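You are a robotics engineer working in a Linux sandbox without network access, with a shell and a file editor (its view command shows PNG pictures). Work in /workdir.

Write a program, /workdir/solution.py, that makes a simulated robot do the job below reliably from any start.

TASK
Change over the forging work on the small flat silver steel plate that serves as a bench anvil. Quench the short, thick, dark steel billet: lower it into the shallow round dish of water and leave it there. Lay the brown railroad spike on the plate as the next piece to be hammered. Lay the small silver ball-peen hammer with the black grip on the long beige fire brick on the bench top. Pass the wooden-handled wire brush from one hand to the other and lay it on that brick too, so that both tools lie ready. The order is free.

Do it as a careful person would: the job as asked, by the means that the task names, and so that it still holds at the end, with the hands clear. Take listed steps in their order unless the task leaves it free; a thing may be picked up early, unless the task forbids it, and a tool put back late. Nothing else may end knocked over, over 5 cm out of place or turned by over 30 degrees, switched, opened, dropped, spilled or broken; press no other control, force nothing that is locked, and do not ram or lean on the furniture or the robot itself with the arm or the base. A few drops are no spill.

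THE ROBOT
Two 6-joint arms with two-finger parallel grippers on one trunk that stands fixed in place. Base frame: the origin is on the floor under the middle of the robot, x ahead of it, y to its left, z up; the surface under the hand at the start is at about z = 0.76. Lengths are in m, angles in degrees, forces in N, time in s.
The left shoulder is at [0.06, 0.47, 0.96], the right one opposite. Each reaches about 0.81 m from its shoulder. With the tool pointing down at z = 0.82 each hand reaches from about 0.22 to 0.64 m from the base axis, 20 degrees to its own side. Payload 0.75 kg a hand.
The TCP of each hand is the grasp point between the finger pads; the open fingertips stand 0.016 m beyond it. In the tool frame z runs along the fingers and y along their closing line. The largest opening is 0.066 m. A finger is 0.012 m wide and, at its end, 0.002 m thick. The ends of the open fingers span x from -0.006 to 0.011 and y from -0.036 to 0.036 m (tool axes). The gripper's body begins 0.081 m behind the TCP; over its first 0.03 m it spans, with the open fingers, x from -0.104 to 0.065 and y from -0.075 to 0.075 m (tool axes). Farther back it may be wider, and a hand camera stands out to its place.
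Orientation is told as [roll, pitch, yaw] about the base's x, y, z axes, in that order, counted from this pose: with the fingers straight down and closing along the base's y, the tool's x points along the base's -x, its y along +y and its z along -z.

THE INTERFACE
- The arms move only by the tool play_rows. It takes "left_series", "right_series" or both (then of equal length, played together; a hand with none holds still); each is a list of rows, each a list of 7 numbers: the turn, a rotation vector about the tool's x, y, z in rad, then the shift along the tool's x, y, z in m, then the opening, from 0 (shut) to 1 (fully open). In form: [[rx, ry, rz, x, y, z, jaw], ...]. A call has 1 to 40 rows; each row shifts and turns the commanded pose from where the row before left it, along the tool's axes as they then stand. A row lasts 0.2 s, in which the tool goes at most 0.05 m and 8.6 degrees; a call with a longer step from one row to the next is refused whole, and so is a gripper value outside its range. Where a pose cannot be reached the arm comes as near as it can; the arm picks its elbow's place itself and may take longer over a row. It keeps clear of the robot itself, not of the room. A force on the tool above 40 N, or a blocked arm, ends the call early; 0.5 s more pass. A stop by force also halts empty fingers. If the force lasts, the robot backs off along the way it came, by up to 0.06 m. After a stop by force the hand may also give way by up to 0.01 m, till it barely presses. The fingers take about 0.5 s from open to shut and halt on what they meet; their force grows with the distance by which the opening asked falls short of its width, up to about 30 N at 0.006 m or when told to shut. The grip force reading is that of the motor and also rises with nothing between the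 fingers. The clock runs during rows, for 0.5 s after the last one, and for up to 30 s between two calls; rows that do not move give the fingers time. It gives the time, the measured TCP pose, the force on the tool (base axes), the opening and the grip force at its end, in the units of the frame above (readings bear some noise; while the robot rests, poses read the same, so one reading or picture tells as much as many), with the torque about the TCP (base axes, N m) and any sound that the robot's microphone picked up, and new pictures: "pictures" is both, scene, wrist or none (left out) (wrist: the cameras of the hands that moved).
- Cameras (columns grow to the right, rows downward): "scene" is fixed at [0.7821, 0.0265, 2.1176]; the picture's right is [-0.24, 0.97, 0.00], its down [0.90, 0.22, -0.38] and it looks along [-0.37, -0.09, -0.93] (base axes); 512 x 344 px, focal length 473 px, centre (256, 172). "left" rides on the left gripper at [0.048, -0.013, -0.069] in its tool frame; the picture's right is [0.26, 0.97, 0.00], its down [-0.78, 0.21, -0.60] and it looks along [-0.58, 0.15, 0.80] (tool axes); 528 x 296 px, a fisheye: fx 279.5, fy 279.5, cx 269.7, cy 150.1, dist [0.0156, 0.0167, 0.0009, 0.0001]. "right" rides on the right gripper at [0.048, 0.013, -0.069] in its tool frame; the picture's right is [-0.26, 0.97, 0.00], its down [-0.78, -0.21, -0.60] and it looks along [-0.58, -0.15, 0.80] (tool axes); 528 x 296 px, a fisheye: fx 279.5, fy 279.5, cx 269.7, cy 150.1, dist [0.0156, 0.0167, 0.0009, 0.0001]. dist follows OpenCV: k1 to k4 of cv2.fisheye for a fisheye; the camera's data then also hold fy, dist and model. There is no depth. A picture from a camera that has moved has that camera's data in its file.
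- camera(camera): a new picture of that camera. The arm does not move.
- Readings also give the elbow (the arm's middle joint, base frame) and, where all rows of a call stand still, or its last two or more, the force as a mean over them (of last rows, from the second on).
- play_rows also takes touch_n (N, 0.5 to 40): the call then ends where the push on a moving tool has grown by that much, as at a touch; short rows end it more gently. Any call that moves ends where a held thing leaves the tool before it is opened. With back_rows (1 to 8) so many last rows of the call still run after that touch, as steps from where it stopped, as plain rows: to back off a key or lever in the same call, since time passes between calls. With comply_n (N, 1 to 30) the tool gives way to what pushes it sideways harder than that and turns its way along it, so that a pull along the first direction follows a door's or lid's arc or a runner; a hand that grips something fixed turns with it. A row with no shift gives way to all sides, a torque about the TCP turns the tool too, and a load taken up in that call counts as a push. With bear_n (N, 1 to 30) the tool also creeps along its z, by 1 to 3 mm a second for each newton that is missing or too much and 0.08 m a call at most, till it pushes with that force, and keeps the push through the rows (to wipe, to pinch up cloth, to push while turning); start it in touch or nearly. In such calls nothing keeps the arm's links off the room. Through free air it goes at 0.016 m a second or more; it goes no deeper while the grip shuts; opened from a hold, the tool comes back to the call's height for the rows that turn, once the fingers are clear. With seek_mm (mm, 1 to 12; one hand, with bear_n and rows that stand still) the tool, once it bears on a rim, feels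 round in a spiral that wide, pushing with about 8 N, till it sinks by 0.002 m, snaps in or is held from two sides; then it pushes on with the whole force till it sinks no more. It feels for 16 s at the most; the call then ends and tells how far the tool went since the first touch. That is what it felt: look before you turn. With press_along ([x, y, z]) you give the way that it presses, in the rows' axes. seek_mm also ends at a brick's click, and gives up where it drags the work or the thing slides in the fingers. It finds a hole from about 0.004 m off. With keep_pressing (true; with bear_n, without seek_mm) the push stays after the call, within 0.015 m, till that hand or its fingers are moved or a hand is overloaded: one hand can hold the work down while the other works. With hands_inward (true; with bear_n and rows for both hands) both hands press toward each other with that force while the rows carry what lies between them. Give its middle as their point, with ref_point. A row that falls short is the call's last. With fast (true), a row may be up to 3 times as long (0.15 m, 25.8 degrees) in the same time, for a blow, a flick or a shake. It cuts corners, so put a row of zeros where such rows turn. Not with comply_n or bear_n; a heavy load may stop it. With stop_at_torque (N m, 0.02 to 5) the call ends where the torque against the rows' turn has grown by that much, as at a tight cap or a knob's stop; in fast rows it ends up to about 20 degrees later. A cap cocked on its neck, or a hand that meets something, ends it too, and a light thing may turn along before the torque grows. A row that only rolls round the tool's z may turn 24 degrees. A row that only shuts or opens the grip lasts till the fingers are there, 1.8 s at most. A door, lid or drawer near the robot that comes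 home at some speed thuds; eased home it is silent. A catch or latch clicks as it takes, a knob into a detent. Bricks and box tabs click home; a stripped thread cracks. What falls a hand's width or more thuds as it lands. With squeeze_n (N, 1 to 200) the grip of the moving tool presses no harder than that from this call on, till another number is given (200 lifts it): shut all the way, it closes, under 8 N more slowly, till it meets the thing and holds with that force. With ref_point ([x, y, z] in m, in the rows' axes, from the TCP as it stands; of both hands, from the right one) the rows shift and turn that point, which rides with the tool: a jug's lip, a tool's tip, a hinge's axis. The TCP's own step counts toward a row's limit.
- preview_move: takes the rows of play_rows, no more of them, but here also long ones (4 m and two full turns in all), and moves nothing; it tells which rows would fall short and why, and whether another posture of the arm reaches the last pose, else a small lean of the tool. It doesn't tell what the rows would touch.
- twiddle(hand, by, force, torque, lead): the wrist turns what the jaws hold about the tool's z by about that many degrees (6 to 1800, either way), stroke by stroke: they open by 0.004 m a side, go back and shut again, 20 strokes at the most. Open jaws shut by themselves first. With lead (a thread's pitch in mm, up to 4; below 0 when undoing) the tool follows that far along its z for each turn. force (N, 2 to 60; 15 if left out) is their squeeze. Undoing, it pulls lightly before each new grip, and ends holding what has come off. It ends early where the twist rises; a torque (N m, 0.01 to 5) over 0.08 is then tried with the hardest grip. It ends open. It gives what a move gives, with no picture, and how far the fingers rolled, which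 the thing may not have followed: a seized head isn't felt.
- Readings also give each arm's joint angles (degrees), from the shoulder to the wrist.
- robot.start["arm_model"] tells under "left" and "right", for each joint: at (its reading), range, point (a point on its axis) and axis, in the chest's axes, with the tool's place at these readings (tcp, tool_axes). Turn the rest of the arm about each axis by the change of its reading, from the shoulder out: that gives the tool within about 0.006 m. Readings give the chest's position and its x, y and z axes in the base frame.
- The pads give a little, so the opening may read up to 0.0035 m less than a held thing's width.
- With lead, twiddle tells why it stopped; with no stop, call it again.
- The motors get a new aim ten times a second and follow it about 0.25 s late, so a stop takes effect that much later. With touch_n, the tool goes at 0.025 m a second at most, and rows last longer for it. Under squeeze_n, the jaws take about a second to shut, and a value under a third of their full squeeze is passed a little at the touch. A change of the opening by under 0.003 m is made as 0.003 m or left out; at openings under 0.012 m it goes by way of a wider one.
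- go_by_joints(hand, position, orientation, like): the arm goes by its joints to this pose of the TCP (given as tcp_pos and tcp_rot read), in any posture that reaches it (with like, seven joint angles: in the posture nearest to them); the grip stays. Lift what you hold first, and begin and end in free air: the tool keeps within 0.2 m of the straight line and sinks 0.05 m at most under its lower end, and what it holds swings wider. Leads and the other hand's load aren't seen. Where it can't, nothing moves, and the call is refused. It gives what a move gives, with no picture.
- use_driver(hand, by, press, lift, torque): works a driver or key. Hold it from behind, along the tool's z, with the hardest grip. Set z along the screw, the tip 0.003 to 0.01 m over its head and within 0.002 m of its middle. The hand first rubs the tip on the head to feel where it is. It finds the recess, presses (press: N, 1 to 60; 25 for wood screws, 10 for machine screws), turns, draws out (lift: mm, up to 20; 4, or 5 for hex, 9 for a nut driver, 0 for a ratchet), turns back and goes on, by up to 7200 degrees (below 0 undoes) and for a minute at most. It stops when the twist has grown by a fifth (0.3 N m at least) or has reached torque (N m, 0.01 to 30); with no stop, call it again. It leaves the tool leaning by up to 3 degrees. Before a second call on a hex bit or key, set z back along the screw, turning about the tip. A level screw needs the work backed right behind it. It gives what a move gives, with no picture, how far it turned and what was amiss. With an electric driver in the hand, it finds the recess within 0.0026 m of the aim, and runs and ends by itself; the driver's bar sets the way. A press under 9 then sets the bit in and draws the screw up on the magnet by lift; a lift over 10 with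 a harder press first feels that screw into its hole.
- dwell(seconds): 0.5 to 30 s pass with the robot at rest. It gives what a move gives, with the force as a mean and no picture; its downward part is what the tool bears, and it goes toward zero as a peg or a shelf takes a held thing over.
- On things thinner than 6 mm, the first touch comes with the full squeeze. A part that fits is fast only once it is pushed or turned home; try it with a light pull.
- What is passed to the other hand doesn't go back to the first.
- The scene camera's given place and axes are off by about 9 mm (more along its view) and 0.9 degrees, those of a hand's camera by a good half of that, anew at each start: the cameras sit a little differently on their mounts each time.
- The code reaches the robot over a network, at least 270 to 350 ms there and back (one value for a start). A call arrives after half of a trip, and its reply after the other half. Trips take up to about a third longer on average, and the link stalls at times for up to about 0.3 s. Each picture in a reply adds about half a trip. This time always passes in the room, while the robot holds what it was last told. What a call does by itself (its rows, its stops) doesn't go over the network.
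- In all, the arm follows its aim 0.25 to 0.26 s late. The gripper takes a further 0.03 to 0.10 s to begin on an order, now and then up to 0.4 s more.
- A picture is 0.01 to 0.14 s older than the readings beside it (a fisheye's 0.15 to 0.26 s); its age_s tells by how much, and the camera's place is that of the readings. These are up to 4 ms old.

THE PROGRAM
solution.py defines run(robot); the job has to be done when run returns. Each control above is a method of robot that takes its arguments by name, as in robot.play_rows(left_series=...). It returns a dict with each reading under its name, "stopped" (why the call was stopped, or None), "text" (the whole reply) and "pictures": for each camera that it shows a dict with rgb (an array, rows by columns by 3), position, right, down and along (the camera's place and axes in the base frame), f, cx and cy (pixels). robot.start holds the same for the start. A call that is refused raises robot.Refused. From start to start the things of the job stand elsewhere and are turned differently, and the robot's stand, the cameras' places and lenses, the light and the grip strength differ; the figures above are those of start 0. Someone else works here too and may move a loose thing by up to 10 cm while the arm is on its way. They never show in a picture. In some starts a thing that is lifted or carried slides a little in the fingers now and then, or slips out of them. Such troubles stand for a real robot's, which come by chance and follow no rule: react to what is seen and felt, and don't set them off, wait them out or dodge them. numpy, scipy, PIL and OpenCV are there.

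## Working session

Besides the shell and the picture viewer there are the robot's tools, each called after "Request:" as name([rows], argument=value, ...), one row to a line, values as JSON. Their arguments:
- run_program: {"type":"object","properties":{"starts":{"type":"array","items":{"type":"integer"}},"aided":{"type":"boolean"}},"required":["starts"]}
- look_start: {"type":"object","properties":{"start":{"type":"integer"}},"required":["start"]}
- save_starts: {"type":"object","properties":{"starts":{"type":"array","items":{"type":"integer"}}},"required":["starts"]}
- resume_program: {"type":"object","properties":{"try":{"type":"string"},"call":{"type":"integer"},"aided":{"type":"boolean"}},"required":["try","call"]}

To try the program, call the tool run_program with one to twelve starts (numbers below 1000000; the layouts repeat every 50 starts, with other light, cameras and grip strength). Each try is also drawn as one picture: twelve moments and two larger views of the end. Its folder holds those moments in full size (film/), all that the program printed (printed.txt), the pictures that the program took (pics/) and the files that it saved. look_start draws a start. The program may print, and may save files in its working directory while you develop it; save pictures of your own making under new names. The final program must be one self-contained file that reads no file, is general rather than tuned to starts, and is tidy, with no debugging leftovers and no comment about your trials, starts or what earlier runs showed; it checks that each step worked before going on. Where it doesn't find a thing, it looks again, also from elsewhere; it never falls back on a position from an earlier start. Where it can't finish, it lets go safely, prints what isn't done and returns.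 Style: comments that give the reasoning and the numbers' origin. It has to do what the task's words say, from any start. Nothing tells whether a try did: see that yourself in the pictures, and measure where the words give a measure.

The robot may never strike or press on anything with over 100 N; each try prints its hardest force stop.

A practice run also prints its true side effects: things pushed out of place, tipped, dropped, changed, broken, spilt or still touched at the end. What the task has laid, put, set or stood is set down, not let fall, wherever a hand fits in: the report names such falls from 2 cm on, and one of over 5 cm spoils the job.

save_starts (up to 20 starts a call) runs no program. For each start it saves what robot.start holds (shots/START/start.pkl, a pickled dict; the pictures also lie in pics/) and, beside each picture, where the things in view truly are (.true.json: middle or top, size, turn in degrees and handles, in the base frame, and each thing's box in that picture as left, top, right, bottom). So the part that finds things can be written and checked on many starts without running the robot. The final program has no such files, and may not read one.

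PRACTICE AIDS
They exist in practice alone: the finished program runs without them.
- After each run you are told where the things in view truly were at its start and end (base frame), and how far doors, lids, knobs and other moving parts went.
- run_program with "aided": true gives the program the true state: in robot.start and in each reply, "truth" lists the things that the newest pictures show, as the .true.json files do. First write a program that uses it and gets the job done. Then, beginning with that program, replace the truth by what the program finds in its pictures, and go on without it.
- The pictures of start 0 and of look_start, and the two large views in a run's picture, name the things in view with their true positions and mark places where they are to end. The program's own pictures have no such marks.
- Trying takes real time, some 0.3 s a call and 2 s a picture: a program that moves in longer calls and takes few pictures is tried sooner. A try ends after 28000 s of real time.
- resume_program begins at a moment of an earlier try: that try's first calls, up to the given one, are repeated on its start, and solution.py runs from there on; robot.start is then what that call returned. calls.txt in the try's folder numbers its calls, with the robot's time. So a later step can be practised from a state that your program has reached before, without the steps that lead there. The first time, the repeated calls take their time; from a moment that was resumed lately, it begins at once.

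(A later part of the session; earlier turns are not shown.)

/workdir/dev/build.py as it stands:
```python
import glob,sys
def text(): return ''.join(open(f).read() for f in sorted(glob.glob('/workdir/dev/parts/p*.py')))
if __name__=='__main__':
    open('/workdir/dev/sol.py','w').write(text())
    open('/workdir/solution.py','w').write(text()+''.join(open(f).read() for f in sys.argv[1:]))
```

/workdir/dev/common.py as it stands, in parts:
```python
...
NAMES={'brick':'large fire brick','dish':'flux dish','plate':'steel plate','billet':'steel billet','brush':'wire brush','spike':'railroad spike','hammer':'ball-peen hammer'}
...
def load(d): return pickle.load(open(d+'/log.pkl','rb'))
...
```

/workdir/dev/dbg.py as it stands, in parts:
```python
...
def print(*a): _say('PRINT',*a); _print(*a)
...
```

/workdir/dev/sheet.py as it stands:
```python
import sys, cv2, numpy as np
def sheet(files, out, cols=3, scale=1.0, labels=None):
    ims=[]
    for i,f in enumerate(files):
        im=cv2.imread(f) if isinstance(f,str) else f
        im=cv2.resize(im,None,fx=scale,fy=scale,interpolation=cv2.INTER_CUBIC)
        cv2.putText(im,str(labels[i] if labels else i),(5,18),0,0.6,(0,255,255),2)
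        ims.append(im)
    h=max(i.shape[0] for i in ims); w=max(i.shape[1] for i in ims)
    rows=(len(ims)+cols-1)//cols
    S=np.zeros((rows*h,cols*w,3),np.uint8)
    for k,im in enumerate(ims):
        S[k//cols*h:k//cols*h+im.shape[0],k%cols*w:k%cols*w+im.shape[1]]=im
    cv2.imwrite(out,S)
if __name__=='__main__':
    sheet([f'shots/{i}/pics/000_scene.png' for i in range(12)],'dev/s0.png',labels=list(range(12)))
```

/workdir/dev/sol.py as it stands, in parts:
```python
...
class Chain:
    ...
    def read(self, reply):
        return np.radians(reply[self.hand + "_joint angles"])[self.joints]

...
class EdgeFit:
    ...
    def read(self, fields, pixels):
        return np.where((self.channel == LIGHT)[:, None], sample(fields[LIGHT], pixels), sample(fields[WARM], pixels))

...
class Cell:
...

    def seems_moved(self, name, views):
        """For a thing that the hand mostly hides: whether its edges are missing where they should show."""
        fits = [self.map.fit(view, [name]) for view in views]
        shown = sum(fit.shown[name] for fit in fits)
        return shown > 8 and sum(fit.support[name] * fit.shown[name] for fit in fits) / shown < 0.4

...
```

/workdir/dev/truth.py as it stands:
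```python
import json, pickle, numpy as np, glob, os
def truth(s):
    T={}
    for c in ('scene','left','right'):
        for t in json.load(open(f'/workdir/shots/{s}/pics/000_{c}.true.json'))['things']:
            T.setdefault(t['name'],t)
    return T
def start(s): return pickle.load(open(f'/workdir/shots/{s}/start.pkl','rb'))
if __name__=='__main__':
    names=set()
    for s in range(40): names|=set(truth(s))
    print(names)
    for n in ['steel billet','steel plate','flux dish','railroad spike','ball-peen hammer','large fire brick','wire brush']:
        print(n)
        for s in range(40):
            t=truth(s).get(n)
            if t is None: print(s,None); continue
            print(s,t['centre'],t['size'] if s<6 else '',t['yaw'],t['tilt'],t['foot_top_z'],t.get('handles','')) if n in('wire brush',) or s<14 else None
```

Request:
run_program(starts=[1,2,4,5,7,9,12,15,23,35], aided=true)

```text
start 1: the program ran to its end; ended at 293 s after 145 calls; force stops 0; side effects: none; picture: runs/012_start1/film.png
truly, at the start (base frame, m): steel billet middle [0.42, 0.02, 0.779], turned -90.0 degrees; flux dish middle [0.478, 0.206, 0.781], turned 127.0 degrees; railroad spike middle [0.332, 0.031, 0.768], turned 94.0 degrees; steel plate middle [0.42, 0.02, 0.764], turned -90.0 degrees; ball-peen hammer middle [0.31, -0.294, 0.77], turned -90.0 degrees; large fire brick middle [0.535, -0.214, 0.792], turned 106.0 degrees; wire brush middle [0.27, 0.15, 0.78], turned -90.0 degrees; right bench drawer middle [0.378, -0.32, 0.644], slid to 0.0 (shut 0.0, open 0.33); pipe wrench middle [0.728, 0.165, 0.773], turned -90.0 degrees; hand file middle [0.715, -0.328, 0.769], turned -91.0 degrees; wrench jaw middle [0.738, -0.018, 0.777], slid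 to -0.0 (shut -0.012, open 0.03); left bench drawer middle [0.378, 0.46, 0.644], slid to 0.0 (shut 0.0, open 0.33)
truly, at the end (base frame, m): flux dish middle [0.478, 0.207, 0.781], turned 128.0 degrees; railroad spike middle [0.412, 0.017, 0.776], turned 90.0 degrees; steel plate middle [0.42, 0.02, 0.764], turned -90.0 degrees; ball-peen hammer middle [0.509, -0.255, 0.833], turned -74.0 degrees; large fire brick middle [0.535, -0.214, 0.792], turned 106.0 degrees; wire brush middle [0.557, -0.188, 0.844], turned -74.0 degrees
truly, parts that move: right bench drawer slides from 0 (shut) to 330 (open) mm: 0 at the start, 0 to 0 on the way, 0 at the end; wrench jaw slides from -12 (shut) to 30 (open) mm: -0 at the start, -0 to -0 on the way, -0 at the end; left bench drawer slides from 0 (shut) to 330 (open) mm: 0 at the start, 0 to 0 on the way, 0 at the end; wrench nut turns from -1080 (shut) to 2700 (open) degrees: -0 at the start, -0 to -0 on the way, -0 at the end; box jaw tongs rein turns from -7 (shut) to 28 (open) degrees: -0.1 at the start, -0.1 to -0.1 on the way, -0.1 at the end

start 2: the program ran to its end; ended at 354 s after 187 calls; force stops 6, the hardest at 40 N; side effects: none; picture: runs/012_start2/film.png
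truly, at the start (base frame, m): steel billet middle [0.42, -0.03, 0.779], turned -90.0 degrees; flux dish middle [0.425, 0.22, 0.781], turned 7.0 degrees; railroad spike middle [0.335, -0.031, 0.768], turned -93.0 degrees; steel plate middle [0.42, -0.03, 0.764], turned -90.0 degrees; ball-peen hammer middle [0.31, -0.344, 0.77], turned -90.0 degrees; large fire brick middle [0.55, -0.313, 0.792], turned -21.0 degrees; wire brush middle [0.27, 0.1, 0.78], turned -90.0 degrees
truly, at the end (base frame, m): steel billet middle [0.425, 0.22, 0.775], turned -45.0 degrees; flux dish middle [0.425, 0.22, 0.781], turned 8.0 degrees; railroad spike middle [0.429, -0.025, 0.776], turned -91.0 degrees; steel plate middle [0.42, -0.03, 0.764], turned -90.0 degrees; ball-peen hammer middle [0.537, -0.274, 0.833], turned 159.0 degrees; large fire brick middle [0.55, -0.313, 0.792], turned -21.0 degrees; wire brush middle [0.561, -0.348, 0.844], turned 160.0 degrees
truly, parts that move: right bench drawer slides from 0 (shut) to 330 (open) mm: 0 at the start, 0 to 0 on the way, 0 at the end; wrench jaw slides from -12 (shut) to 30 (open) mm: -0 at the start, -0 to -0 on the way, -0 at the end; wrench nut turns from -1080 (shut) to 2700 (open) degrees: -0 at the start, -0 to -0 on the way, -0 at the end; box jaw tongs rein turns from -7 (shut) to 28 (open) degrees: -0.1 at the start, -0.1 to -0.1 on the way, -0.1 at the end; left bench drawer slides from 0 (shut) to 330 (open) mm: 0 at the start, 0 to 0 on the way, 0 at the end; igniter button slides from 0 (shut) to 8 (open) mm: -0 at the start, -0 to -0 on the way, -0 at the end
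Trouble: the left hand is held up.

start 4: the program ran to its end; ended at 371 s after 196 calls; force stops 0; side effects: none; picture: runs/012_start4/film.png
truly, at the start (base frame, m): steel billet middle [0.47, 0.12, 0.779], turned -90.0 degrees; flux dish middle [0.618, 0.215, 0.781], turned -98.0 degrees; railroad spike middle [0.456, 0.027, 0.768], turned 176.0 degrees; steel plate middle [0.47, 0.12, 0.764], turned -90.0 degrees; ball-peen hammer middle [0.36, -0.194, 0.77], turned -90.0 degrees; large fire brick middle [0.576, -0.252, 0.792], turned -9.0 degrees; wire brush middle [0.31, 0.145, 0.78], turned 84.0 degrees; right bench drawer middle [0.428, -0.22, 0.644], slid to 0.0 (shut 0.0, open 0.33)
truly, at the end (base frame, m): flux dish middle [0.618, 0.215, 0.781], turned -98.0 degrees; railroad spike middle [0.464, 0.116, 0.776], turned 83.0 degrees; steel plate middle [0.47, 0.12, 0.764], turned -90.0 degrees; ball-peen hammer middle [0.558, -0.215, 0.833], turned 171.0 degrees; large fire brick middle [0.576, -0.252, 0.792], turned -9.0 degrees; wire brush middle [0.544, -0.279, 0.844], turned -9.0 degrees
truly, parts that move: right bench drawer slides from 0 (shut) to 330 (open) mm: 0 at the start, 0 to 0 on the way, 0 at the end; wrench jaw slides from -12 (shut) to 30 (open) mm: -0 at the start, -0 to -0 on the way, -0 at the end; grinder switch turns from -22 (shut) to 22 (open) degrees: -22 at the start, -22 to -22 on the way, -22 at the end; grinding wheel turns from 0 (shut) to 360 (open) degrees: 0 at the start, 0 to 0 on the way, 0 at the end; wrench nut turns from -1080 (shut) to 2700 (open) degrees: -0 at the start, -0 to -0 on the way, -0 at the end; left bench drawer slides from 0 (shut) to 330 (open) mm: 0 at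 the start, 0 to 0 on the way, 0 at the end; box jaw tongs rein turns from -7 (shut) to 28 (open) degrees: -0.1 at the start, -0.1 to -0.1 on the way, -0.1 at the end
Trouble: the brush has slipped out of the left hand.

start 5: the program ran to its end; ended at 343 s after 174 calls; force stops 0; side effects: none; picture: runs/012_start5/film.png
truly, at the start (base frame, m): steel billet middle [0.42, 0.02, 0.779], turned -90.0 degrees; flux dish middle [0.528, 0.265, 0.781], turned -115.0 degrees; railroad spike middle [0.289, -0.091, 0.768], turned 2.0 degrees; steel plate middle [0.42, 0.02, 0.764], turned -90.0 degrees; ball-peen hammer middle [0.31, -0.294, 0.77], turned -90.0 degrees; large fire brick middle [0.585, -0.213, 0.792], turned -72.0 degrees; wire brush middle [0.286, 0.101, 0.78], turned -81.0 degrees; right bench drawer middle [0.378, -0.32, 0.644], slid to 0.0 (shut 0.0, open 0.33); hand file middle [0.715, -0.328, 0.769], turned -91.0 degrees; pipe wrench middle [0.728, 0.165, 0.773], turned -90.0 degrees
truly, at the end (base frame, m): steel billet middle [0.529, 0.267, 0.775], turned -58.0 degrees; flux dish middle [0.528, 0.266, 0.781], turned -115.0 degrees; railroad spike middle [0.413, 0.015, 0.776], turned 90.0 degrees; steel plate middle [0.42, 0.02, 0.764], turned -90.0 degrees; ball-peen hammer middle [0.555, -0.253, 0.833], turned -72.0 degrees; large fire brick middle [0.585, -0.213, 0.792], turned -72.0 degrees; wire brush middle [0.611, -0.186, 0.844], turned -79.0 degrees
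truly, parts that move: right bench drawer slides from 0 (shut) to 330 (open) mm: 0 at the start, 0 to 0 on the way, 0 at the end; wrench jaw slides from -12 (shut) to 30 (open) mm: -0 at the start, -0 to -0 on the way, -0 at the end; wrench nut turns from -1080 (shut) to 2700 (open) degrees: -0 at the start, -0 to -0 on the way, -0 at the end; box jaw tongs rein turns from -7 (shut) to 28 (open) degrees: -0.1 at the start, -0.1 to -0.1 on the way, -0.1 at the end; left bench drawer slides from 0 (shut) to 330 (open) mm: 0 at the start, 0 to 0 on the way, 0 at the end; grinding wheel turns from 0 (shut) to 360 (open) degrees: 0 at the start, 0 to 0 on the way, 0 at the end; forge door turns from 0 (shut) to 100 (open) degrees: 0 at the start, 0 to 0 on the way, 0 at the end
Trouble: the hammer doesn't come to rest on the brick.

start 7: the program ran to its end; ended at 311 s after 155 calls; force stops 0; side effects: none; picture: runs/012_start7/film.png
truly, at the start (base frame, m): steel billet middle [0.42, 0.02, 0.779], turned -90.0 degrees; flux dish middle [0.552, 0.187, 0.781], turned 119.0 degrees; railroad spike middle [0.313, -0.005, 0.768], turned -64.0 degrees; steel plate middle [0.42, 0.02, 0.764], turned -90.0 degrees; ball-peen hammer middle [0.31, -0.294, 0.77], turned -90.0 degrees; large fire brick middle [0.49, -0.297, 0.792], turned -112.0 degrees; wire brush middle [0.33, 0.258, 0.78], turned -83.0 degrees; pipe wrench middle [0.728, 0.165, 0.773], turned -90.0 degrees; right bench drawer middle [0.378, -0.32, 0.644], slid to 0.0 (shut 0.0, open 0.33)
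truly, at the end (base frame, m): flux dish middle [0.552, 0.187, 0.781], turned 119.0 degrees; railroad spike middle [0.426, 0.024, 0.776], turned -90.0 degrees; steel plate middle [0.42, 0.02, 0.764], turned -90.0 degrees; ball-peen hammer middle [0.449, -0.312, 0.833], turned -112.0 degrees; large fire brick middle [0.49, -0.297, 0.792], turned -112.0 degrees; wire brush middle [0.53, -0.29, 0.844], turned -112.0 degrees
truly, parts that move: right bench drawer slides from 0 (shut) to 330 (open) mm: 0 at the start, 0 to 0 on the way, 0 at the end; wrench jaw slides from -12 (shut) to 30 (open) mm: -0 at the start, -0 to -0 on the way, -0 at the end; wrench nut turns from -1080 (shut) to 2700 (open) degrees: -0 at the start, -0 to -0 on the way, -0 at the end; left bench drawer slides from 0 (shut) to 330 (open) mm: 0 at the start, 0 to 0 on the way, 0 at the end; grinding wheel turns from 0 (shut) to 360 (open) degrees: 0 at the start, 0 to 0 on the way, 0 at the end; box jaw tongs rein turns from -7 (shut) to 28 (open) degrees: -0.1 at the start, -0.1 to -0.1 on the way, -0.1 at the end

start 9: the program ran to its end; ended at 308 s after 161 calls; force stops 0; side effects: none; picture: runs/012_start9/film.png
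truly, at the start (base frame, m): steel billet middle [0.42, 0.07, 0.779], turned -90.0 degrees; flux dish middle [0.468, 0.313, 0.781], turned -89.0 degrees; railroad spike middle [0.337, 0.049, 0.768], turned -90.0 degrees; steel plate middle [0.42, 0.07, 0.764], turned -90.0 degrees; ball-peen hammer middle [0.31, -0.244, 0.77], turned -90.0 degrees; large fire brick middle [0.536, -0.29, 0.792], turned -169.0 degrees; wire brush middle [0.287, 0.119, 0.78], turned -91.0 degrees; right bench drawer middle [0.378, -0.27, 0.644], slid to 0.0 (shut 0.0, open 0.33); pipe wrench middle [0.728, 0.215, 0.773], turned -90.0 degrees
truly, at the end (base frame, m): flux dish middle [0.468, 0.311, 0.781], turned -89.0 degrees; railroad spike middle [0.428, 0.075, 0.776], turned -90.0 degrees; steel plate middle [0.42, 0.07, 0.764], turned -90.0 degrees; ball-peen hammer middle [0.506, -0.263, 0.833], turned -170.0 degrees; large fire brick middle [0.536, -0.29, 0.792], turned -169.0 degrees; wire brush middle [0.564, -0.318, 0.844], turned -168.0 degrees
truly, parts that move: right bench drawer slides from 0 (shut) to 330 (open) mm: 0 at the start, 0 to 0 on the way, 0 at the end; wrench jaw slides from -12 (shut) to 30 (open) mm: -0 at the start, -0 to -0 on the way, -0 at the end; wrench nut turns from -1080 (shut) to 2700 (open) degrees: -0 at the start, -0 to -0 on the way, -0 at the end; grinder switch turns from -22 (shut) to 22 (open) degrees: -22 at the start, -22 to -22 on the way, -22 at the end; left bench drawer slides from 0 (shut) to 330 (open) mm: 0 at the start, 0 to 0 on the way, 0 at the end; grinding wheel turns from 0 (shut) to 360 (open) degrees: 0 at the start, 0 to 0 on the way, 0 at the end; box jaw tongs rein turns from -7 (shut) to 28 (open) degrees: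 -0.1 at the start, -0.1 to -0.1 on the way, -0.1 at the end; igniter button slides from 0 (shut) to 8 (open) mm: -0 at the start, -0 to -0 on the way, -0 at the end

start 12: the program ran to its end; ended at 324 s after 176 calls; force stops 0; side effects: none; picture: runs/012_start12/film.png
truly, at the start (base frame, m): steel billet middle [0.42, 0.07, 0.779], turned -90.0 degrees; flux dish middle [0.568, 0.27, 0.781], turned 145.0 degrees; railroad spike middle [0.337, 0.049, 0.768], turned -90.0 degrees; steel plate middle [0.42, 0.07, 0.764], turned -90.0 degrees; ball-peen hammer middle [0.31, -0.244, 0.77], turned -90.0 degrees; large fire brick middle [0.568, -0.246, 0.792], turned -92.0 degrees; wire brush middle [0.316, 0.307, 0.78], turned -40.0 degrees
truly, at the end (base frame, m): flux dish middle [0.566, 0.272, 0.781], turned 145.0 degrees; railroad spike middle [0.422, 0.082, 0.776], turned -86.0 degrees; steel plate middle [0.42, 0.07, 0.764], turned -90.0 degrees; ball-peen hammer middle [0.533, -0.276, 0.833], turned -92.0 degrees; large fire brick middle [0.568, -0.246, 0.792], turned -92.0 degrees; wire brush middle [0.6, -0.228, 0.844], turned -93.0 degrees
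truly, parts that move: right bench drawer slides from 0 (shut) to 330 (open) mm: 0 at the start, 0 to 0 on the way, 0 at the end; wrench jaw slides from -12 (shut) to 30 (open) mm: -0 at the start, -0 to -0 on the way, -0 at the end; wrench nut turns from -1080 (shut) to 2700 (open) degrees: -0 at the start, -0 to -0 on the way, -0 at the end; box jaw tongs rein turns from -7 (shut) to 28 (open) degrees: -0.1 at the start, -0.1 to -0.1 on the way, -0.1 at the end; left bench drawer slides from 0 (shut) to 330 (open) mm: 0 at the start, 0 to 0 on the way, 0 at the end; grinding wheel turns from 0 (shut) to 360 (open) degrees: 0 at the start, 0 to 0 on the way, 0 at the end

start 15: the program ran to its end; ended at 273 s after 134 calls; force stops 0; side effects: none; picture: runs/012_start15/film.png
truly, at the start (base frame, m): steel billet middle [0.42, -0.08, 0.779], turned -90.0 degrees; flux dish middle [0.474, 0.071, 0.781], turned 77.0 degrees; railroad spike middle [0.319, -0.063, 0.768], turned 90.0 degrees; steel plate middle [0.42, -0.08, 0.764], turned -90.0 degrees; ball-peen hammer middle [0.31, -0.394, 0.77], turned -90.0 degrees; large fire brick middle [0.585, -0.29, 0.792], turned -110.0 degrees; wire brush middle [0.27, 0.05, 0.78], turned -90.0 degrees; pipe wrench middle [0.728, 0.065, 0.773], turned -90.0 degrees
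truly, at the end (base frame, m): steel billet middle [0.474, 0.07, 0.775], turned -118.0 degrees; flux dish middle [0.474, 0.071, 0.781], turned 77.0 degrees; railroad spike middle [0.416, -0.086, 0.776], turned 90.0 degrees; steel plate middle [0.42, -0.08, 0.764], turned -90.0 degrees; ball-peen hammer middle [0.541, -0.307, 0.833], turned -111.0 degrees; large fire brick middle [0.585, -0.29, 0.792], turned -110.0 degrees; wire brush middle [0.62, -0.293, 0.844], turned -111.0 degrees; steel lid middle [0.305, 0.575, 1.113], turned -90.0 degrees; oil quench can middle [0.305, 0.575, 0.93], turned -80.0 degrees
truly, parts that move: right bench drawer slides from 0 (shut) to 330 (open) mm: 0 at the start, 0 to 0 on the way, 0 at the end; wrench jaw slides from -12 (shut) to 30 (open) mm: -0 at the start, -0 to -0 on the way, -0 at the end; wrench nut turns from -1080 (shut) to 2700 (open) degrees: -0 at the start, -0 to -0 on the way, -0 at the end; box jaw tongs rein turns from -7 (shut) to 28 (open) degrees: -0.1 at the start, -0.1 to -0.1 on the way, -0.1 at the end; left bench drawer slides from 0 (shut) to 330 (open) mm: 0 at the start, 0 to 0 on the way, 0 at the end

start 23: the program ran to its end; ended at 357 s after 180 calls; force stops 0; side effects: none; picture: runs/012_start23/film.png
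truly, at the start (base frame, m): steel billet middle [0.47, -0.08, 0.779], turned -90.0 degrees; flux dish middle [0.582, 0.094, 0.781], turned -102.0 degrees; railroad spike middle [0.387, -0.101, 0.768], turned -90.0 degrees; steel plate middle [0.47, -0.08, 0.764], turned -90.0 degrees; ball-peen hammer middle [0.36, -0.394, 0.77], turned -90.0 degrees; large fire brick middle [0.595, -0.303, 0.792], turned 35.0 degrees; wire brush middle [0.313, 0.082, 0.78], turned -87.0 degrees; left bench drawer middle [0.428, 0.36, 0.644], slid to 0.0 (shut 0.0, open 0.33)
truly, at the end (base frame, m): steel billet middle [0.583, 0.096, 0.775], turned -31.0 degrees; flux dish middle [0.582, 0.094, 0.781], turned -102.0 degrees; railroad spike middle [0.479, -0.074, 0.776], turned -90.0 degrees; steel plate middle [0.47, -0.08, 0.764], turned -90.0 degrees; ball-peen hammer middle [0.55, -0.293, 0.833], turned -145.0 degrees; large fire brick middle [0.595, -0.303, 0.792], turned 35.0 degrees; wire brush middle [0.635, -0.319, 0.844], turned -146.0 degrees; steel lid middle [0.355, 0.575, 1.113], turned -90.0 degrees
truly, parts that move: left bench drawer slides from 0 (shut) to 330 (open) mm: 0 at the start, 0 to 0 on the way, 0 at the end; right bench drawer slides from 0 (shut) to 330 (open) mm: 0 at the start, 0 to 0 on the way, 0 at the end; wrench jaw slides from -12 (shut) to 30 (open) mm: -0 at the start, -0 to -0 on the way, -0 at the end; wrench nut turns from -1080 (shut) to 2700 (open) degrees: -0 at the start, -0 to -0 on the way, -0 at the end; box jaw tongs rein turns from -7 (shut) to 28 (open) degrees: -0.1 at the start, -0.1 to -0.1 on the way, -0.1 at the end

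start 35: the program ran to its end; ended at 307 s after 152 calls; force stops 0; side effects: none; picture: runs/012_start35/film.png
truly, at the start (base frame, m): steel billet middle [0.42, 0.07, 0.779], turned -90.0 degrees; flux dish middle [0.46, 0.284, 0.781], turned 106.0 degrees; railroad spike middle [0.275, -0.014, 0.768], turned 68.0 degrees; steel plate middle [0.42, 0.07, 0.764], turned -90.0 degrees; ball-peen hammer middle [0.31, -0.244, 0.77], turned -90.0 degrees; large fire brick middle [0.545, -0.295, 0.792], turned -52.0 degrees; wire brush middle [0.263, 0.232, 0.78], turned 102.0 degrees
truly, at the end (base frame, m): flux dish middle [0.46, 0.284, 0.781], turned 106.0 degrees; railroad spike middle [0.411, 0.066, 0.776], turned 87.0 degrees; steel plate middle [0.42, 0.07, 0.764], turned -90.0 degrees; ball-peen hammer middle [0.537, -0.336, 0.833], turned -52.0 degrees; large fire brick middle [0.545, -0.295, 0.792], turned -52.0 degrees; wire brush middle [0.549, -0.267, 0.844], turned -48.0 degrees
truly, parts that move: right bench drawer slides from 0 (shut) to 330 (open) mm: 0 at the start, 0 to 0 on the way, 0 at the end; wrench jaw slides from -12 (shut) to 30 (open) mm: -0 at the start, -0 to -0 on the way, -0 at the end; wrench nut turns from -1080 (shut) to 2700 (open) degrees: -0 at the start, -0 to -0 on the way, -0 at the end; left bench drawer slides from 0 (shut) to 330 (open) mm: 0 at the start, 0 to 0 on the way, 0 at the end; box jaw tongs rein turns from -7 (shut) to 28 (open) degrees: -0.1 at the start, -0.1 to -0.1 on the way, -0.1 at the end
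```

```bash
cd /workdir; for d in runs/012_*; do echo == $d; grep -E "PRINT|STOP|SOUND|still|seems_moved|check_load|land|look_for|cpu|stand_off|Traceback" $d/trace.txt | cut -c1-170 | sed -E 's/ +/ /g; s/seems_moved/sm/; s/land (left|right) [0-9.]+ ->/land/' | tr '\n' ';'; echo; done
```

```text
== runs/012_start1
 15 t0 sm hammer True [(86, 0.33)]; 30 t0 sm brick False [(26, 0.49), (35, 0.66)]; 35 t76 land 0.843 -> 0.000339; 51 t0 sm brush False [(96, 0.45)]; 61 t0 check_load [5 0 35 0 35 -0] [7 1 35 0 35 -0]; 75 t0 sm brick False [(15, 0.77), (113, 0.47)]; 79 t170 land 0.862 -> 0.00794; 85 t0 still billet (left) True found 0.40 share 1.00 [420 21 768 90 -0 0] [418 21 768 90 0 0]; 91 t0 sm billet False [(52, 0.4)]; 99 t0 sm dish False [(53, 0.37), (168, 0.5)];103 t218 land 0.785 -> 0.00753;113 t0 sm spike True [(71, 0.29)];129 t0 sm plate True [(21, 0.57), (29, 0.23)];129 t0 stand_off left [0.4 0. 0.8] -> [540 160 808 -72 10 -0];132 t0 still billet (scene) False found 0.46 share 1.00 [476 208 764 106 0 0] [474 222 764 105 0 0];141 t284 land 0.786 -> 0.0125;145 t0 cpu 27 wall 538 MB 207;
== runs/012_start12
 15 t0 sm hammer True [(84, 0.29)]; 33 t0 sm brick False [(24, 0.48), (70, 0.76)]; 39 t80 land 0.843 -> 0.00177; 57 t0 sm brush False [(101, 0.49)]; 72 t0 check_load [3 0 43 0 35 0] [4 -0 42 -0 34 0]; 88 t0 sm brick False [(12, 0.62), (88, 0.64)]; 94 t186 land 0.855 -> 0.014;100 t0 still billet (left) True found 0.36 share 1.00 [418 71 768 90 -0 0] [418 73 768 90 0 0];106 t0 sm billet True [(53, 0.4)];111 t0 still billet (left) True found 0.34 share 1.00 [418 71 768 90 -0 0] [418 71 768 90 0 0];126 t0 sm dish False [(54, 0.44), (51, 0.44)];131 t250 land 0.782 -> 0.00227;145 t0 sm spike True [(80, 0.21)];166 t0 sm plate False [(23, 0.55), (10, 0.8)];172 t316 land 0.785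 -> 0.00953;176 t0 cpu 26 wall 548 MB 207;
== runs/012_start15
 15 t0 sm hammer True [(85, 0.36)]; 30 t0 sm brick False [(26, 0.11), (42, 0.68)]; 34 t75 land 0.843 -> -0.00038; 38 t0 still hammer (scene) True found 0.30 share 1.00 [548 -305 824 70 0 0] [550 -305 824 70 0 0]; 50 t0 sm brush False [(97, 0.48)]; 63 t0 check_load [4 0 34 0 35 0] [16 2 35 -0 35 0]; 78 t0 sm brick False [(16, 0.31), (87, 0.67)]; 81 t172 land 0.858 -> -0.00195; 87 t0 still hammer (scene) True found 0.32 share 1.00 [550 -308 824 70 -0 0] [552 -308 824 70 0 0]; 94 t0 sm billet False [(50, 0.69)];103 t0 sm dish False [(22, 0.65), (22, 0.81)];107 t222 land 0.786 -> 0.00624;113 t0 still hammer (scene) True found 0.31 share 1.00 [551 -308 824 70 -0 0] [551 -308 824 70 0 0];119 t0 sm spike False [(71, 0.45)];126 t0 sm plate False [(22, 0.72), (6, 0.44)];130 t264 land 0.788 -> -0.000211;134 t0 still hammer (scene) True found 0.31 share 1.00 [550 -308 824 70 -0 0] [550 -308 824 70 0 0];134 t0 still billet (scene) True found 0.38 share 1.00 [473 73 764 62 -0 -0] [473 71 764 62 0 0];134 t0 cpu 25 wall 804 MB 207;
== runs/012_start2
 15 t0 sm hammer True [(89, 0.31)]; 30 t0 sm brick False [(26, 0.22), (59, 0.61)]; 34 t74 land 0.843 -> -0.00126; 38 t0 still hammer (scene) True found 0.26 share 1.00 [531 -286 824 -21 0 0] [535 -290 824 340 0 0]; 52 t0 sm brush False [(103, 0.42)]; 65 t0 check_load [3 0 36 0 35 -0] [5 -1 39 0 34 0]; 78 t0 sm brick False [(17, 0.51), (76, 0.69)]; 81 t167 land 0.863 -> -0.00292; 85 t0 still hammer (scene) True found 0.27 share 1.00 [533 -289 824 -21 -0 -0] [535 -289 824 340 0 0]; 85 t0 still brush (scene) False found 0.34 share 1.00 [560 -348 824 160 0 0] [582 -276 824 160 0 0]; 87 t0 still billet (left) True found 0.35 share 1.00 [418 -33 768 90 -0 0] [418 -33 768 92 0 0]; 93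 t0 sm billet True [(64, 0.29)]; 96 t0 still billet (left) True found 0.36 share 1.00 [418 -33 768 90 -0 0] [416 -33 768 92 0 0];104 t208 STOP stopped in row 3 (left hand): the force on the tool passed its limit at 40 N (the readings are from after the stop); the commanded pose is now the measured ;105 t210 STOP stopped in row 6 (left hand): the force on the tool passed its limit at 40 N (the readings are from after the stop); the commanded pose is now the measured ;106 t212 STOP stopped in row 6 (left hand): the force on the tool passed its limit at 40 N (the readings are from after the stop); the commanded pose is now the measured ;106 t212 PRINT Trouble: the left hand is held up.;112 t222 STOP stopped in row 3 (left hand): the force on the tool passed its limit at 40 N (the readings are from after the stop); the commanded pose is now the measured ;114 t225 land 0.78 -> 0.0109;118 t0 still hammer (scene) True found 0.28 share 1.00 [534 -289 824 -21 -0 -0] [534 -289 824 340 0 0];118 t0 still brush (scene) False found 0.34 share 1.00 [564 -350 824 160 0 0] [582 -276 824 160 0 0];126 t0 sm billet True [(61, 0.34)];144 t276 STOP stopped in row 2 (left hand): the force on the tool passed its limit at 40 N (the readings are from after the stop); the commanded pose is now the measured ;146 t279 STOP stopped in row 3 (left hand): the force on the tool passed its limit at 40 N (the readings are from after the stop); the commanded pose is now the measured ;150 t0 sm dish True [(59, 0.4), (108, 0.33)];150 t0 stand_off left [0.4 0.2 0.8] -> [320 320 842 -40 20 -0];154 t0 still hammer (scene) True found 0.29 share 1.00 [534 -289 824 -20 -0 -0] [534 -289 824 340 0 0];154 t0 still brush (scene) False found 0.34 share 1.00 [558 -357 824 157 -0 -0] [510 -251 824 340 0 0];160 t304 land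 0.783 -> -0.000843;166 t0 still hammer (scene) True found 0.28 share 1.00 [534 -289 824 -20 -0 -0] [534 -289 824 340 0 0];166 t0 still brush (scene) False found 0.34 share 1.00 [565 -350 824 160 0 0] [583 -276 824 160 0 0];172 t0 sm spike False [(71, 0.45)];179 t0 sm plate False [(22, 0.7), (5, 0.32)];183 t346 land 0.788 -> 0.00624;187 t0 still hammer (scene) True found 0.28 share 1.00 [535 -289 824 -20 -0 -0] [535 -289 824 340 0 0];187 t0 still brush (scene) False found 0.34 share 1.00 [565 -349 824 160 0 0] [583 -275 824 160 0 0];187 t0 still spike (scene) True found 0.30 share 1.00 [419 -27 768 -90 0 0] [423 -27 768 270 0 0];187 t0 cpu 35 wall 605 MB 207;
== runs/012_start23
 15 t0 sm hammer True [(85, 0.33)]; 30 t0 sm brick True [(29, 0.46), (36, 0.02)]; 30 t0 stand_off right [ 0.6 -0.3 0.8] -> [320 -240 865 56 10 0]; 41 t88 land 0.843 -> 0.00773; 45 t0 still hammer (scene) True found 0.33 share 1.00 [553 -297 824 35 0 0] [551 -299 824 35 0 0]; 58 t0 sm brush False [(100, 0.55)]; 68 t0 check_load [4 0 36 0 35 -0] [5 -1 37 1 36 -1]; 83 t0 sm brick False [(20, 0.57), (95, 0.64)]; 86 t182 land 0.862 -> -0.00552; 97 t0 sm billet False [(52, 0.58)];109 t229 land 0.783 -> 0.0112;113 t0 still hammer (scene) True found 0.34 share 1.00 [552 -297 824 36 -0 -0] [550 -299 824 35 0 0];113 t0 still billet (scene) False found 0.44 share 1.00 [318 150 760 91 0 0] [318 152 760 82 0 0];115 t0 still billet (left) True found 0.38 share 1.00 [318 152 760 84 -0 -0] [316 150 760 85 0 0];119 t0 sm billet True [(51, 0.37)];123 t0 still billet (left) True found 0.34 share 1.00 [317 151 760 85 -0 0] [317 149 760 85 0 0];134 t0 sm dish False [(41, 0.68), (66, 0.55)];139 t284 land 0.784 -> -0.000416;145 t0 still hammer (scene) True found 0.33 share 1.00 [552 -297 824 36 -0 -0] [552 -299 824 35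 0 0];153 t0 sm spike True [(73, 0.4)];172 t0 sm plate False [(23, 0.79), (13, 0.63)];176 t348 land 0.787 -> 0.000241;180 t0 still hammer (scene) True found 0.33 share 1.00 [551 -298 824 37 -0 -0] [551 -300 824 35 0 0];180 t0 cpu 30 wall 604 MB 206;
== runs/012_start35
 17 t0 sm hammer True [(91, 0.32)]; 32 t0 sm brick False [(25, 0.39), (93, 0.81)]; 36 t77 land 0.843 -> 0.0147; 40 t0 still hammer (scene) True found 0.32 share 1.00 [549 -328 824 129 0 0] [549 -326 824 130 0 0]; 52 t0 sm brush False [(152, 0.55)]; 62 t0 check_load [100 0 37 180 35 0] [97 -3 46 179 30 -0]; 76 t0 sm brick False [(31, 0.56), (43, 0.73)]; 80 t174 land 0.863 -> 0.0162; 84 t0 still hammer (scene) True found 0.32 share 1.00 [549 -327 824 128 0 -0] [551 -325 824 128 0 0]; 84 t0 still brush (scene) False found 0.39 share 1.00 [556 -260 824 -52 0 0] [496 -294 824 128 0 0]; 86 t0 still billet (left) True found 0.31 share 1.00 [422 72 768 90 -0 0] [422 72 768 92 0 0]; 92 t0 sm billet True [(51, 0.34)]; 96 t0 still billet (left) True found 0.37 share 1.00 [422 72 768 90 -0 0] [420 72 768 90 0 0];107 t0 sm dish False [(37, 0.48), (60, 0.44)];110 t232 land 0.783 -> -0.00052;116 t0 still hammer (scene) True found 0.31 share 1.00 [548 -328 824 128 0 -0] [550 -326 824 128 0 0];116 t0 still brush (scene) False found 0.39 share 1.00 [549 -265 824 312 -0 0] [495 -293 824 128 0 0];124 t0 sm spike True [(69, 0.3)];142 t0 sm plate False [(19, 0.56), (7, 0.26)];148 t298 land 0.786 -> 0.00887;152 t0 still hammer (scene) True found 0.32 share 1.00 [548 -328 824 129 0 -0] [550 -324 824 128 0 0];152 t0 still brush (scene) False found 0.39 share 1.00 [549 -265 824 312 -0 0] [495 -293 824 128 0 0];152 t0 cpu 29 wall 515 MB 207;
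== runs/012_start4
 15 t0 sm hammer True [(84, 0.31)]; 33 t0 sm brick True [(36, 0.58), (63, 0.29)]; 33 t0 stand_off right [ 0.6 -0.3 0.8] -> [540 -400 865 -25 20 0]; 43 t86 land 0.843 -> 0.00677; 47 t0 still hammer (scene) True found 0.33 share 1.00 [551 -222 824 -10 0 0] [555 -224 824 350 0 0]; 59 t0 sm brush True [(147, 0.0)]; 63 t0 still brush (left) False found 0.59 share 1.00 [309 146 760 84 0 0] [369 78 760 90 0 0]; 69 t0 sm brush False [(149, 0.52)]; 74 t147 STOP stopped in row 9 (left hand): the held thing left the tool; the commanded pose is now the measured one; 74 t147 PRINT Trouble: the brush has slipped out of the left hand.; 78 t0 still hammer (scene) True found 0.32 share 1.00 [553 -221 824 -11 -0 -0] [553 -221 824 350 0 0]; 80 t0 still brush (left) False found 0.49 share 0.84 [401 -58 760 95 0 0] [399 -28 760 92 0 0]; 84 t0 still brush (left) False found 0.48 share 1.00 [399 -45 760 93 0 0] [401 -61 760 92 0 0]; 91 t0 sm brush True [(146, 0.17)];109 t0 check_load [101 0 37 180 35 0] [95 3 20 178 49 1];122 t0 sm brick True [(24, 0.1), (113, 0.41)];122 t0 stand_off right [ 0.6 -0.3 0.8] -> [485 -320 931 -12 35 -0];124 t0 still hammer (scene) True found 0.30 share 1.00 [552 -223 823 -11 -0 -0] [552 -227 823 350 0 0];131 t256 land 0.862 -> 0.00457;135 t0 still brick (scene) True found 0.31 share 1.00 [571 -251 760 170 0 0] [571 -259 760 170 0 0];135 t0 still hammer (scene) True found 0.30 share 1.00 [552 -226 823 -10 -0 -0] [550 -226 823 350 0 0];137 t0 still billet (left) True found 0.25 share 1.00 [471 121 768 90 -0 0] [465 125 768 90 0 0];143 t0 sm billet True [(49, 0.34)];147 t0 still billet (left) True found 0.26 share 1.00 [471 121 768 90 -0 0] [465 123 768 90 0 0];161 t0 sm dish False [(34, 0.68), (41, 0.72)];165 t313 land 0.785 -> 0.00742;171 t0 still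 brick (scene) True found 0.31 share 1.00 [572 -250 760 170 0 0] [572 -258 760 170 0 0];171 t0 still hammer (scene) True found 0.30 share 1.00 [552 -226 823 -10 -0 -0] [552 -226 823 350 0 0];178 t0 sm spike False [(67, 0.56)];187 t0 sm plate False [(16, 0.42), (17, 0.83)];192 t362 land 0.786 -> 0.0121;196 t0 still brick (scene) True found 0.32 share 1.00 [572 -250 760 170 0 0] [572 -258 760 170 0 0];196 t0 still hammer (scene) True found 0.30 share 1.00 [552 -226 823 -10 -0 -0] [552 -226 823 350 0 0];196 t0 still billet (scene) True found 0.37 share 1.00 [613 213 764 135 -0 0] [615 217 764 138 0 0];196 t0 cpu 34 wall 997 MB 207;
== runs/012_start5
 15 t0 sm hammer True [(84, 0.27)]; 30 t0 sm brick False [(26, 0.44), (53, 0.63)]; 33 t70 land 0.845 -> 0.0189; 33 t70 PRINT Trouble: the hammer doesn't come to rest on the brick.; 38 t81 land 0.781 -> 0.000714; 48 t0 sm hammer True [(86, 0.29)]; 63 t0 sm brick False [(25, 0.48), (56, 0.64)]; 69 t138 land 0.844 -> 0.0129; 86 t0 sm brush False [(101, 0.41)]; 97 t0 check_load [5 0 37 0 35 -0] [5 2 37 -0 34 -0];110 t0 sm brick False [(12, 0.83), (102, 0.47)];115 t231 land 0.863 -> 0.00704;121 t0 still billet (left) True found 0.34 share 1.00 [419 23 768 90 -0 0] [417 25 768 90 0 0];127 t0 sm billet True [(57, 0.38)];131 t0 still billet (left) True found 0.36 share 1.00 [419 23 768 90 -0 0] [417 23 768 90 0 0];144 t0 sm dish False [(39, 0.57), (126, 0.39)];148 t292 land 0.784 -> -0.000544;160 t0 sm spike False [(68, 0.55)];167 t0 sm plate False [(21, 0.85), (14, 0.88)];170 t334 land 0.787 -> 0.00207;174 t0 cpu 28 wall 582 MB 207;
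== runs/012_start7
 15 t0 sm hammer True [(85, 0.31)]; 31 t0 sm brick True [(31, 0.38), (98, 0.39)]; 31 t0 stand_off right [ 0.5 -0.3 0.8] -> [320 -320 865 71 10 0]; 40 t82 land 0.843 -> 0.0114; 44 t0 still hammer (scene) True found 0.33 share 1.00 [455 -310 824 68 0 0] [455 -308 824 70 0 0]; 56 t0 sm brush False [(104, 0.45)]; 66 t0 check_load [5 0 37 0 35 -0] [6 2 35 -0 36 1]; 79 t0 sm brick False [(22, 0.69), (128, 0.55)]; 82 t174 land 0.86 -> 0.00054; 86 t0 still hammer (scene) True found 0.33 share 1.00 [456 -311 824 68 0 -0] [456 -311 824 68 0 0]; 86 t0 still brush (scene) False found 0.38 share 1.00 [526 -283 824 -112 0 0] [462 -251 824 68 0 0]; 88 t0 still billet (left) True found 0.40 share 1.00 [417 22 768 90 -0 0] [417 24 768 92 0 0]; 94 t0 sm billet True [(61, 0.4)]; 98 t0 still billet (left) True found 0.38 share 1.00 [417 23 768 90 -0 0] [417 21 768 90 0 0];109 t0 sm dish False [(63, 0.31), (71, 0.61)];115 t234 land 0.784 -> 0.0126;119 t0 still hammer (scene) True found 0.33 share 1.00 [456 -311 824 69 0 -0] [456 -311 824 68 0 0];119 t0 still brush (scene) False found 0.38 share 1.00 [526 -286 824 248 -0 0] [462 -250 824 68 0 0];119 t0 still billet (scene) True found 0.38 share 1.00 [551 191 764 105 0 0] [547 191 764 102 0 0];125 t0 sm spike True [(81, 0.37)];141 t0 sm plate True [(30, 0.14), (15, 0.9)];141 t0 stand_off left [0.4 0. 0.8] -> [375 240 809 -75 10 -0];143 t0 still hammer (scene) True found 0.34 share 1.00 [456 -311 824 69 0 -0] [456 -311 824 68 0 0];143 t0 still brush (scene) False found 0.38 share 1.00 [526 -286 824 248 -0 0] [462 -252 824 68 0 0];151 t301 land 0.788 -> -5.63e-05;155 t0 still hammer (scene) True found 0.33 share 1.00 [456 -311 824 69 0 -0] [456 -311 824 68 0 0];155 t0 still brush (scene) False found 0.38 share 1.00 [526 -287 824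 248 -0 0] [462 -251 824 68 0 0];155 t0 cpu 31 wall 951 MB 206;
== runs/012_start9
 15 t0 sm hammer True [(86, 0.33)]; 30 t0 sm brick False [(26, 0.64), (48, 0.64)]; 34 t74 land 0.842 -> -0.00167; 40 t0 still hammer (scene) True found 0.22 share 1.00 [501 -273 824 11 0 0] [509 -277 824 10 0 0]; 53 t0 sm brush False [(96, 0.47)]; 66 t0 check_load [5 0 35 0 35 0] [12 -0 38 0 32 0]; 81 t0 sm brick False [(13, 0.64), (79, 0.69)]; 84 t171 land 0.859 -> -0.00209; 88 t0 still hammer (scene) True found 0.21 share 1.00 [506 -273 824 12 -0 -0] [506 -275 824 12 0 0]; 88 t0 still brush (scene) False found 0.38 share 1.00 [565 -317 824 -169 0 0] [547 -241 824 190 0 0]; 90 t0 still billet (left) True found 0.30 share 1.00 [418 66 768 90 -0 0] [418 68 768 88 0 0]; 93 t0 sm billet True [(50, 0.35)]; 98 t0 still billet (left) True found 0.35 share 1.00 [418 68 768 89 -0 0] [416 68 768 90 0 0];112 t0 sm dish True [(54, 0.33), (137, 0.34)];112 t0 stand_off left [0.5 0.3 0.8] -> [320 400 842 -54 10 -0];114 t0 still hammer (scene) True found 0.21 share 1.00 [506 -275 824 12 -0 -0] [508 -273 824 10 0 0];114 t0 still brush (scene) False found 0.38 share 1.00 [563 -320 824 192 0 -0] [547 -242 824 190 0 0];123 t238 land 0.783 -> 0.0108;127 t0 still hammer (scene) True found 0.21 share 1.00 [505 -276 824 11 -0 -0] [507 -274 824 10 0 0];127 t0 still brush (scene) False found 0.38 share 1.00 [562 -321 824 192 0 -0] [470 -255 824 10 0 0];127 t0 still billet (scene) True found 0.39 share 1.00 [464 314 764 120 0 0] [468 314 764 120 0 0];133 t0 sm spike True [(77, 0.28)];149 t0 sm plate True [(9, 0.01), (4, 0.36)];149 t0 stand_off left [0.4 0.1 0.8] -> [320 240 810 -83 10 -0];151 t0 still hammer (scene) True found 0.22 share 1.00 [505 -276 824 11 -0 -0] [507 -276 824 12 0 0];151 t0 still brush (scene)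 False found 0.38 share 1.00 [563 -320 824 192 0 -0] [547 -242 824 190 0 0];157 t299 land 0.788 -> 0.000784;161 t0 still hammer (scene) True found 0.22 share 1.00 [505 -276 824 11 -0 -0] [507 -276 824 12 0 0];161 t0 still billet (scene) True found 0.40 share 1.00 [467 313 764 121 0 0] [467 313 764 120 0 0];161 t0 still brush (scene) False found 0.38 share 1.00 [563 -320 824 192 -0 -0] [547 -242 824 190 0 0];161 t0 cpu 33 wall 969 MB 207;
```

View /workdir/runs/012_start4/film.png

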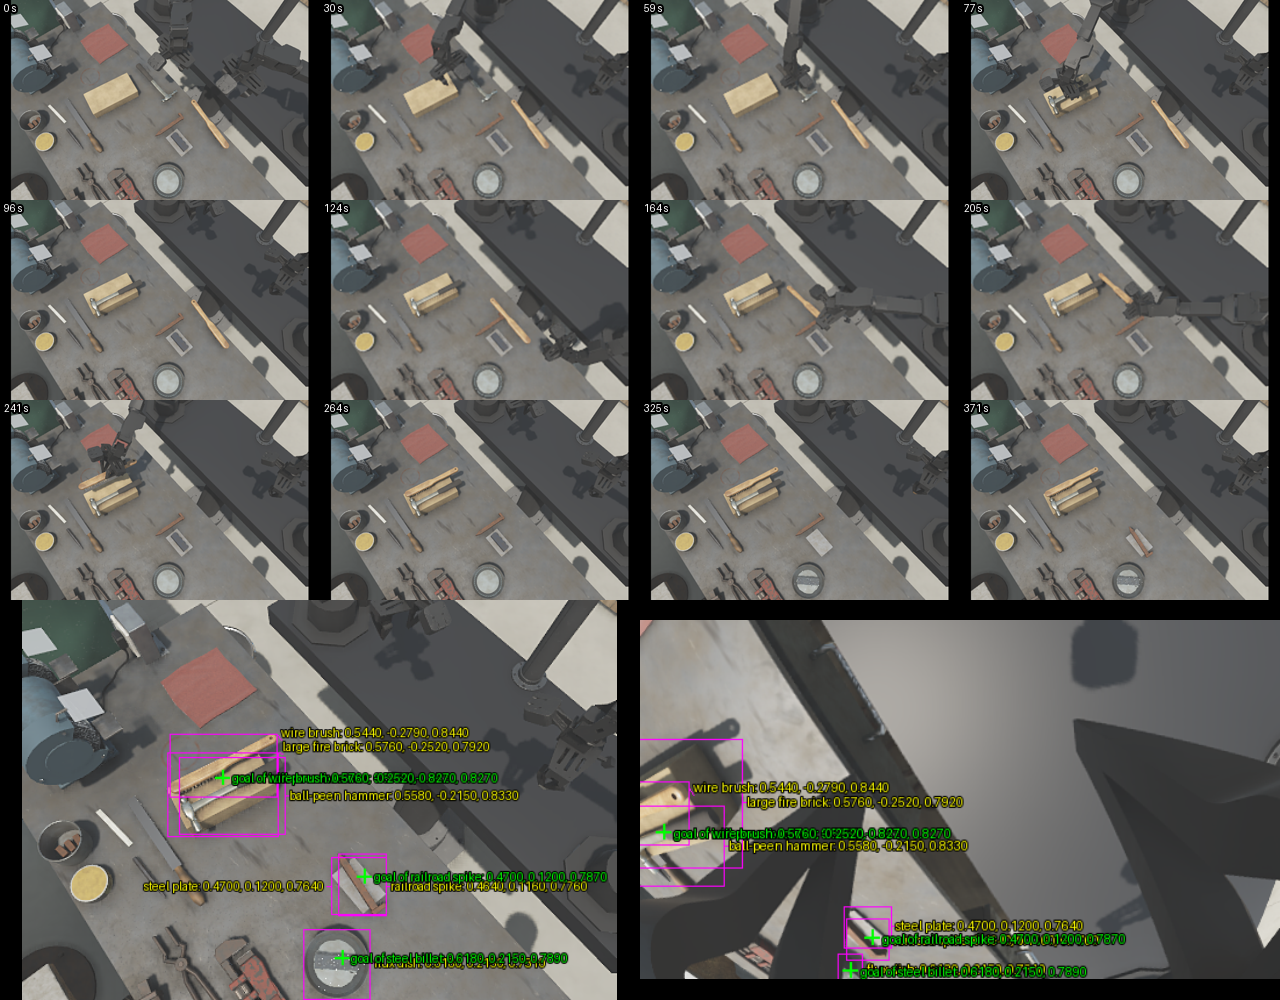

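```bash
cd /workdir/dev; cat > t_land.py <<'EOF'
from common import *
for d in sorted(glob.glob('../runs/'+sys.argv[1]+'*')):
    L=load(d); tr=open(d+'/trace.txt').read().split('\n')
    for k,l in enumerate(tr):
        if ' land ' not in l: continue
        i=int(l.split()[0]); hand=l.split()[3]
        held=[x for x in tr[:k] if ' held ' in x][-1]; name=held.split()[4]
        j=i
        while 'touch_n' in L[j-1][1].get('args',{}): j-=1
        out=[]
        for m in range(j-1,i+3):
            r=L[m][1]; t={x['name']:x for x in r['truth']}.get(NAMES[name])
            tag='T' if 'touch_n' in r['args'] else ' '
            out.append(f"{tag}{'*' if r['stopped'] else ''} z{r[hand+'_tcp_pos'][2]*1000:.0f} F{r[hand+'_wrist_force'][2]:.0f} "+(f"({t['foot_top_z'][0]*1000:.0f},{t['foot_top_z'][1]*1000:.0f})" if t else '-'))
        print(d[-7:],name,l.split()[-1][:6],'|'.join(out))
EOF
python3 t_land.py 012
```

```text
Traceback (most recent call last):
  File "/workdir/dev/t_land.py", line 14, in <module>
    out.append(f"{tag}{'*' if r['stopped'] else ''} z{r[hand+'_tcp_pos'][2]*1000:.0f} F{r[hand+'_wrist_force'][2]:.0f} "+(f"({t['foot_top_z'][0]*1000:.0f},{t['foot_top_z'][1]*1000:.0f})" if t else '-'))
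                                                      ~^^^^^^^^^^^^^^^^^
KeyError: '0.843_tcp_pos'
```

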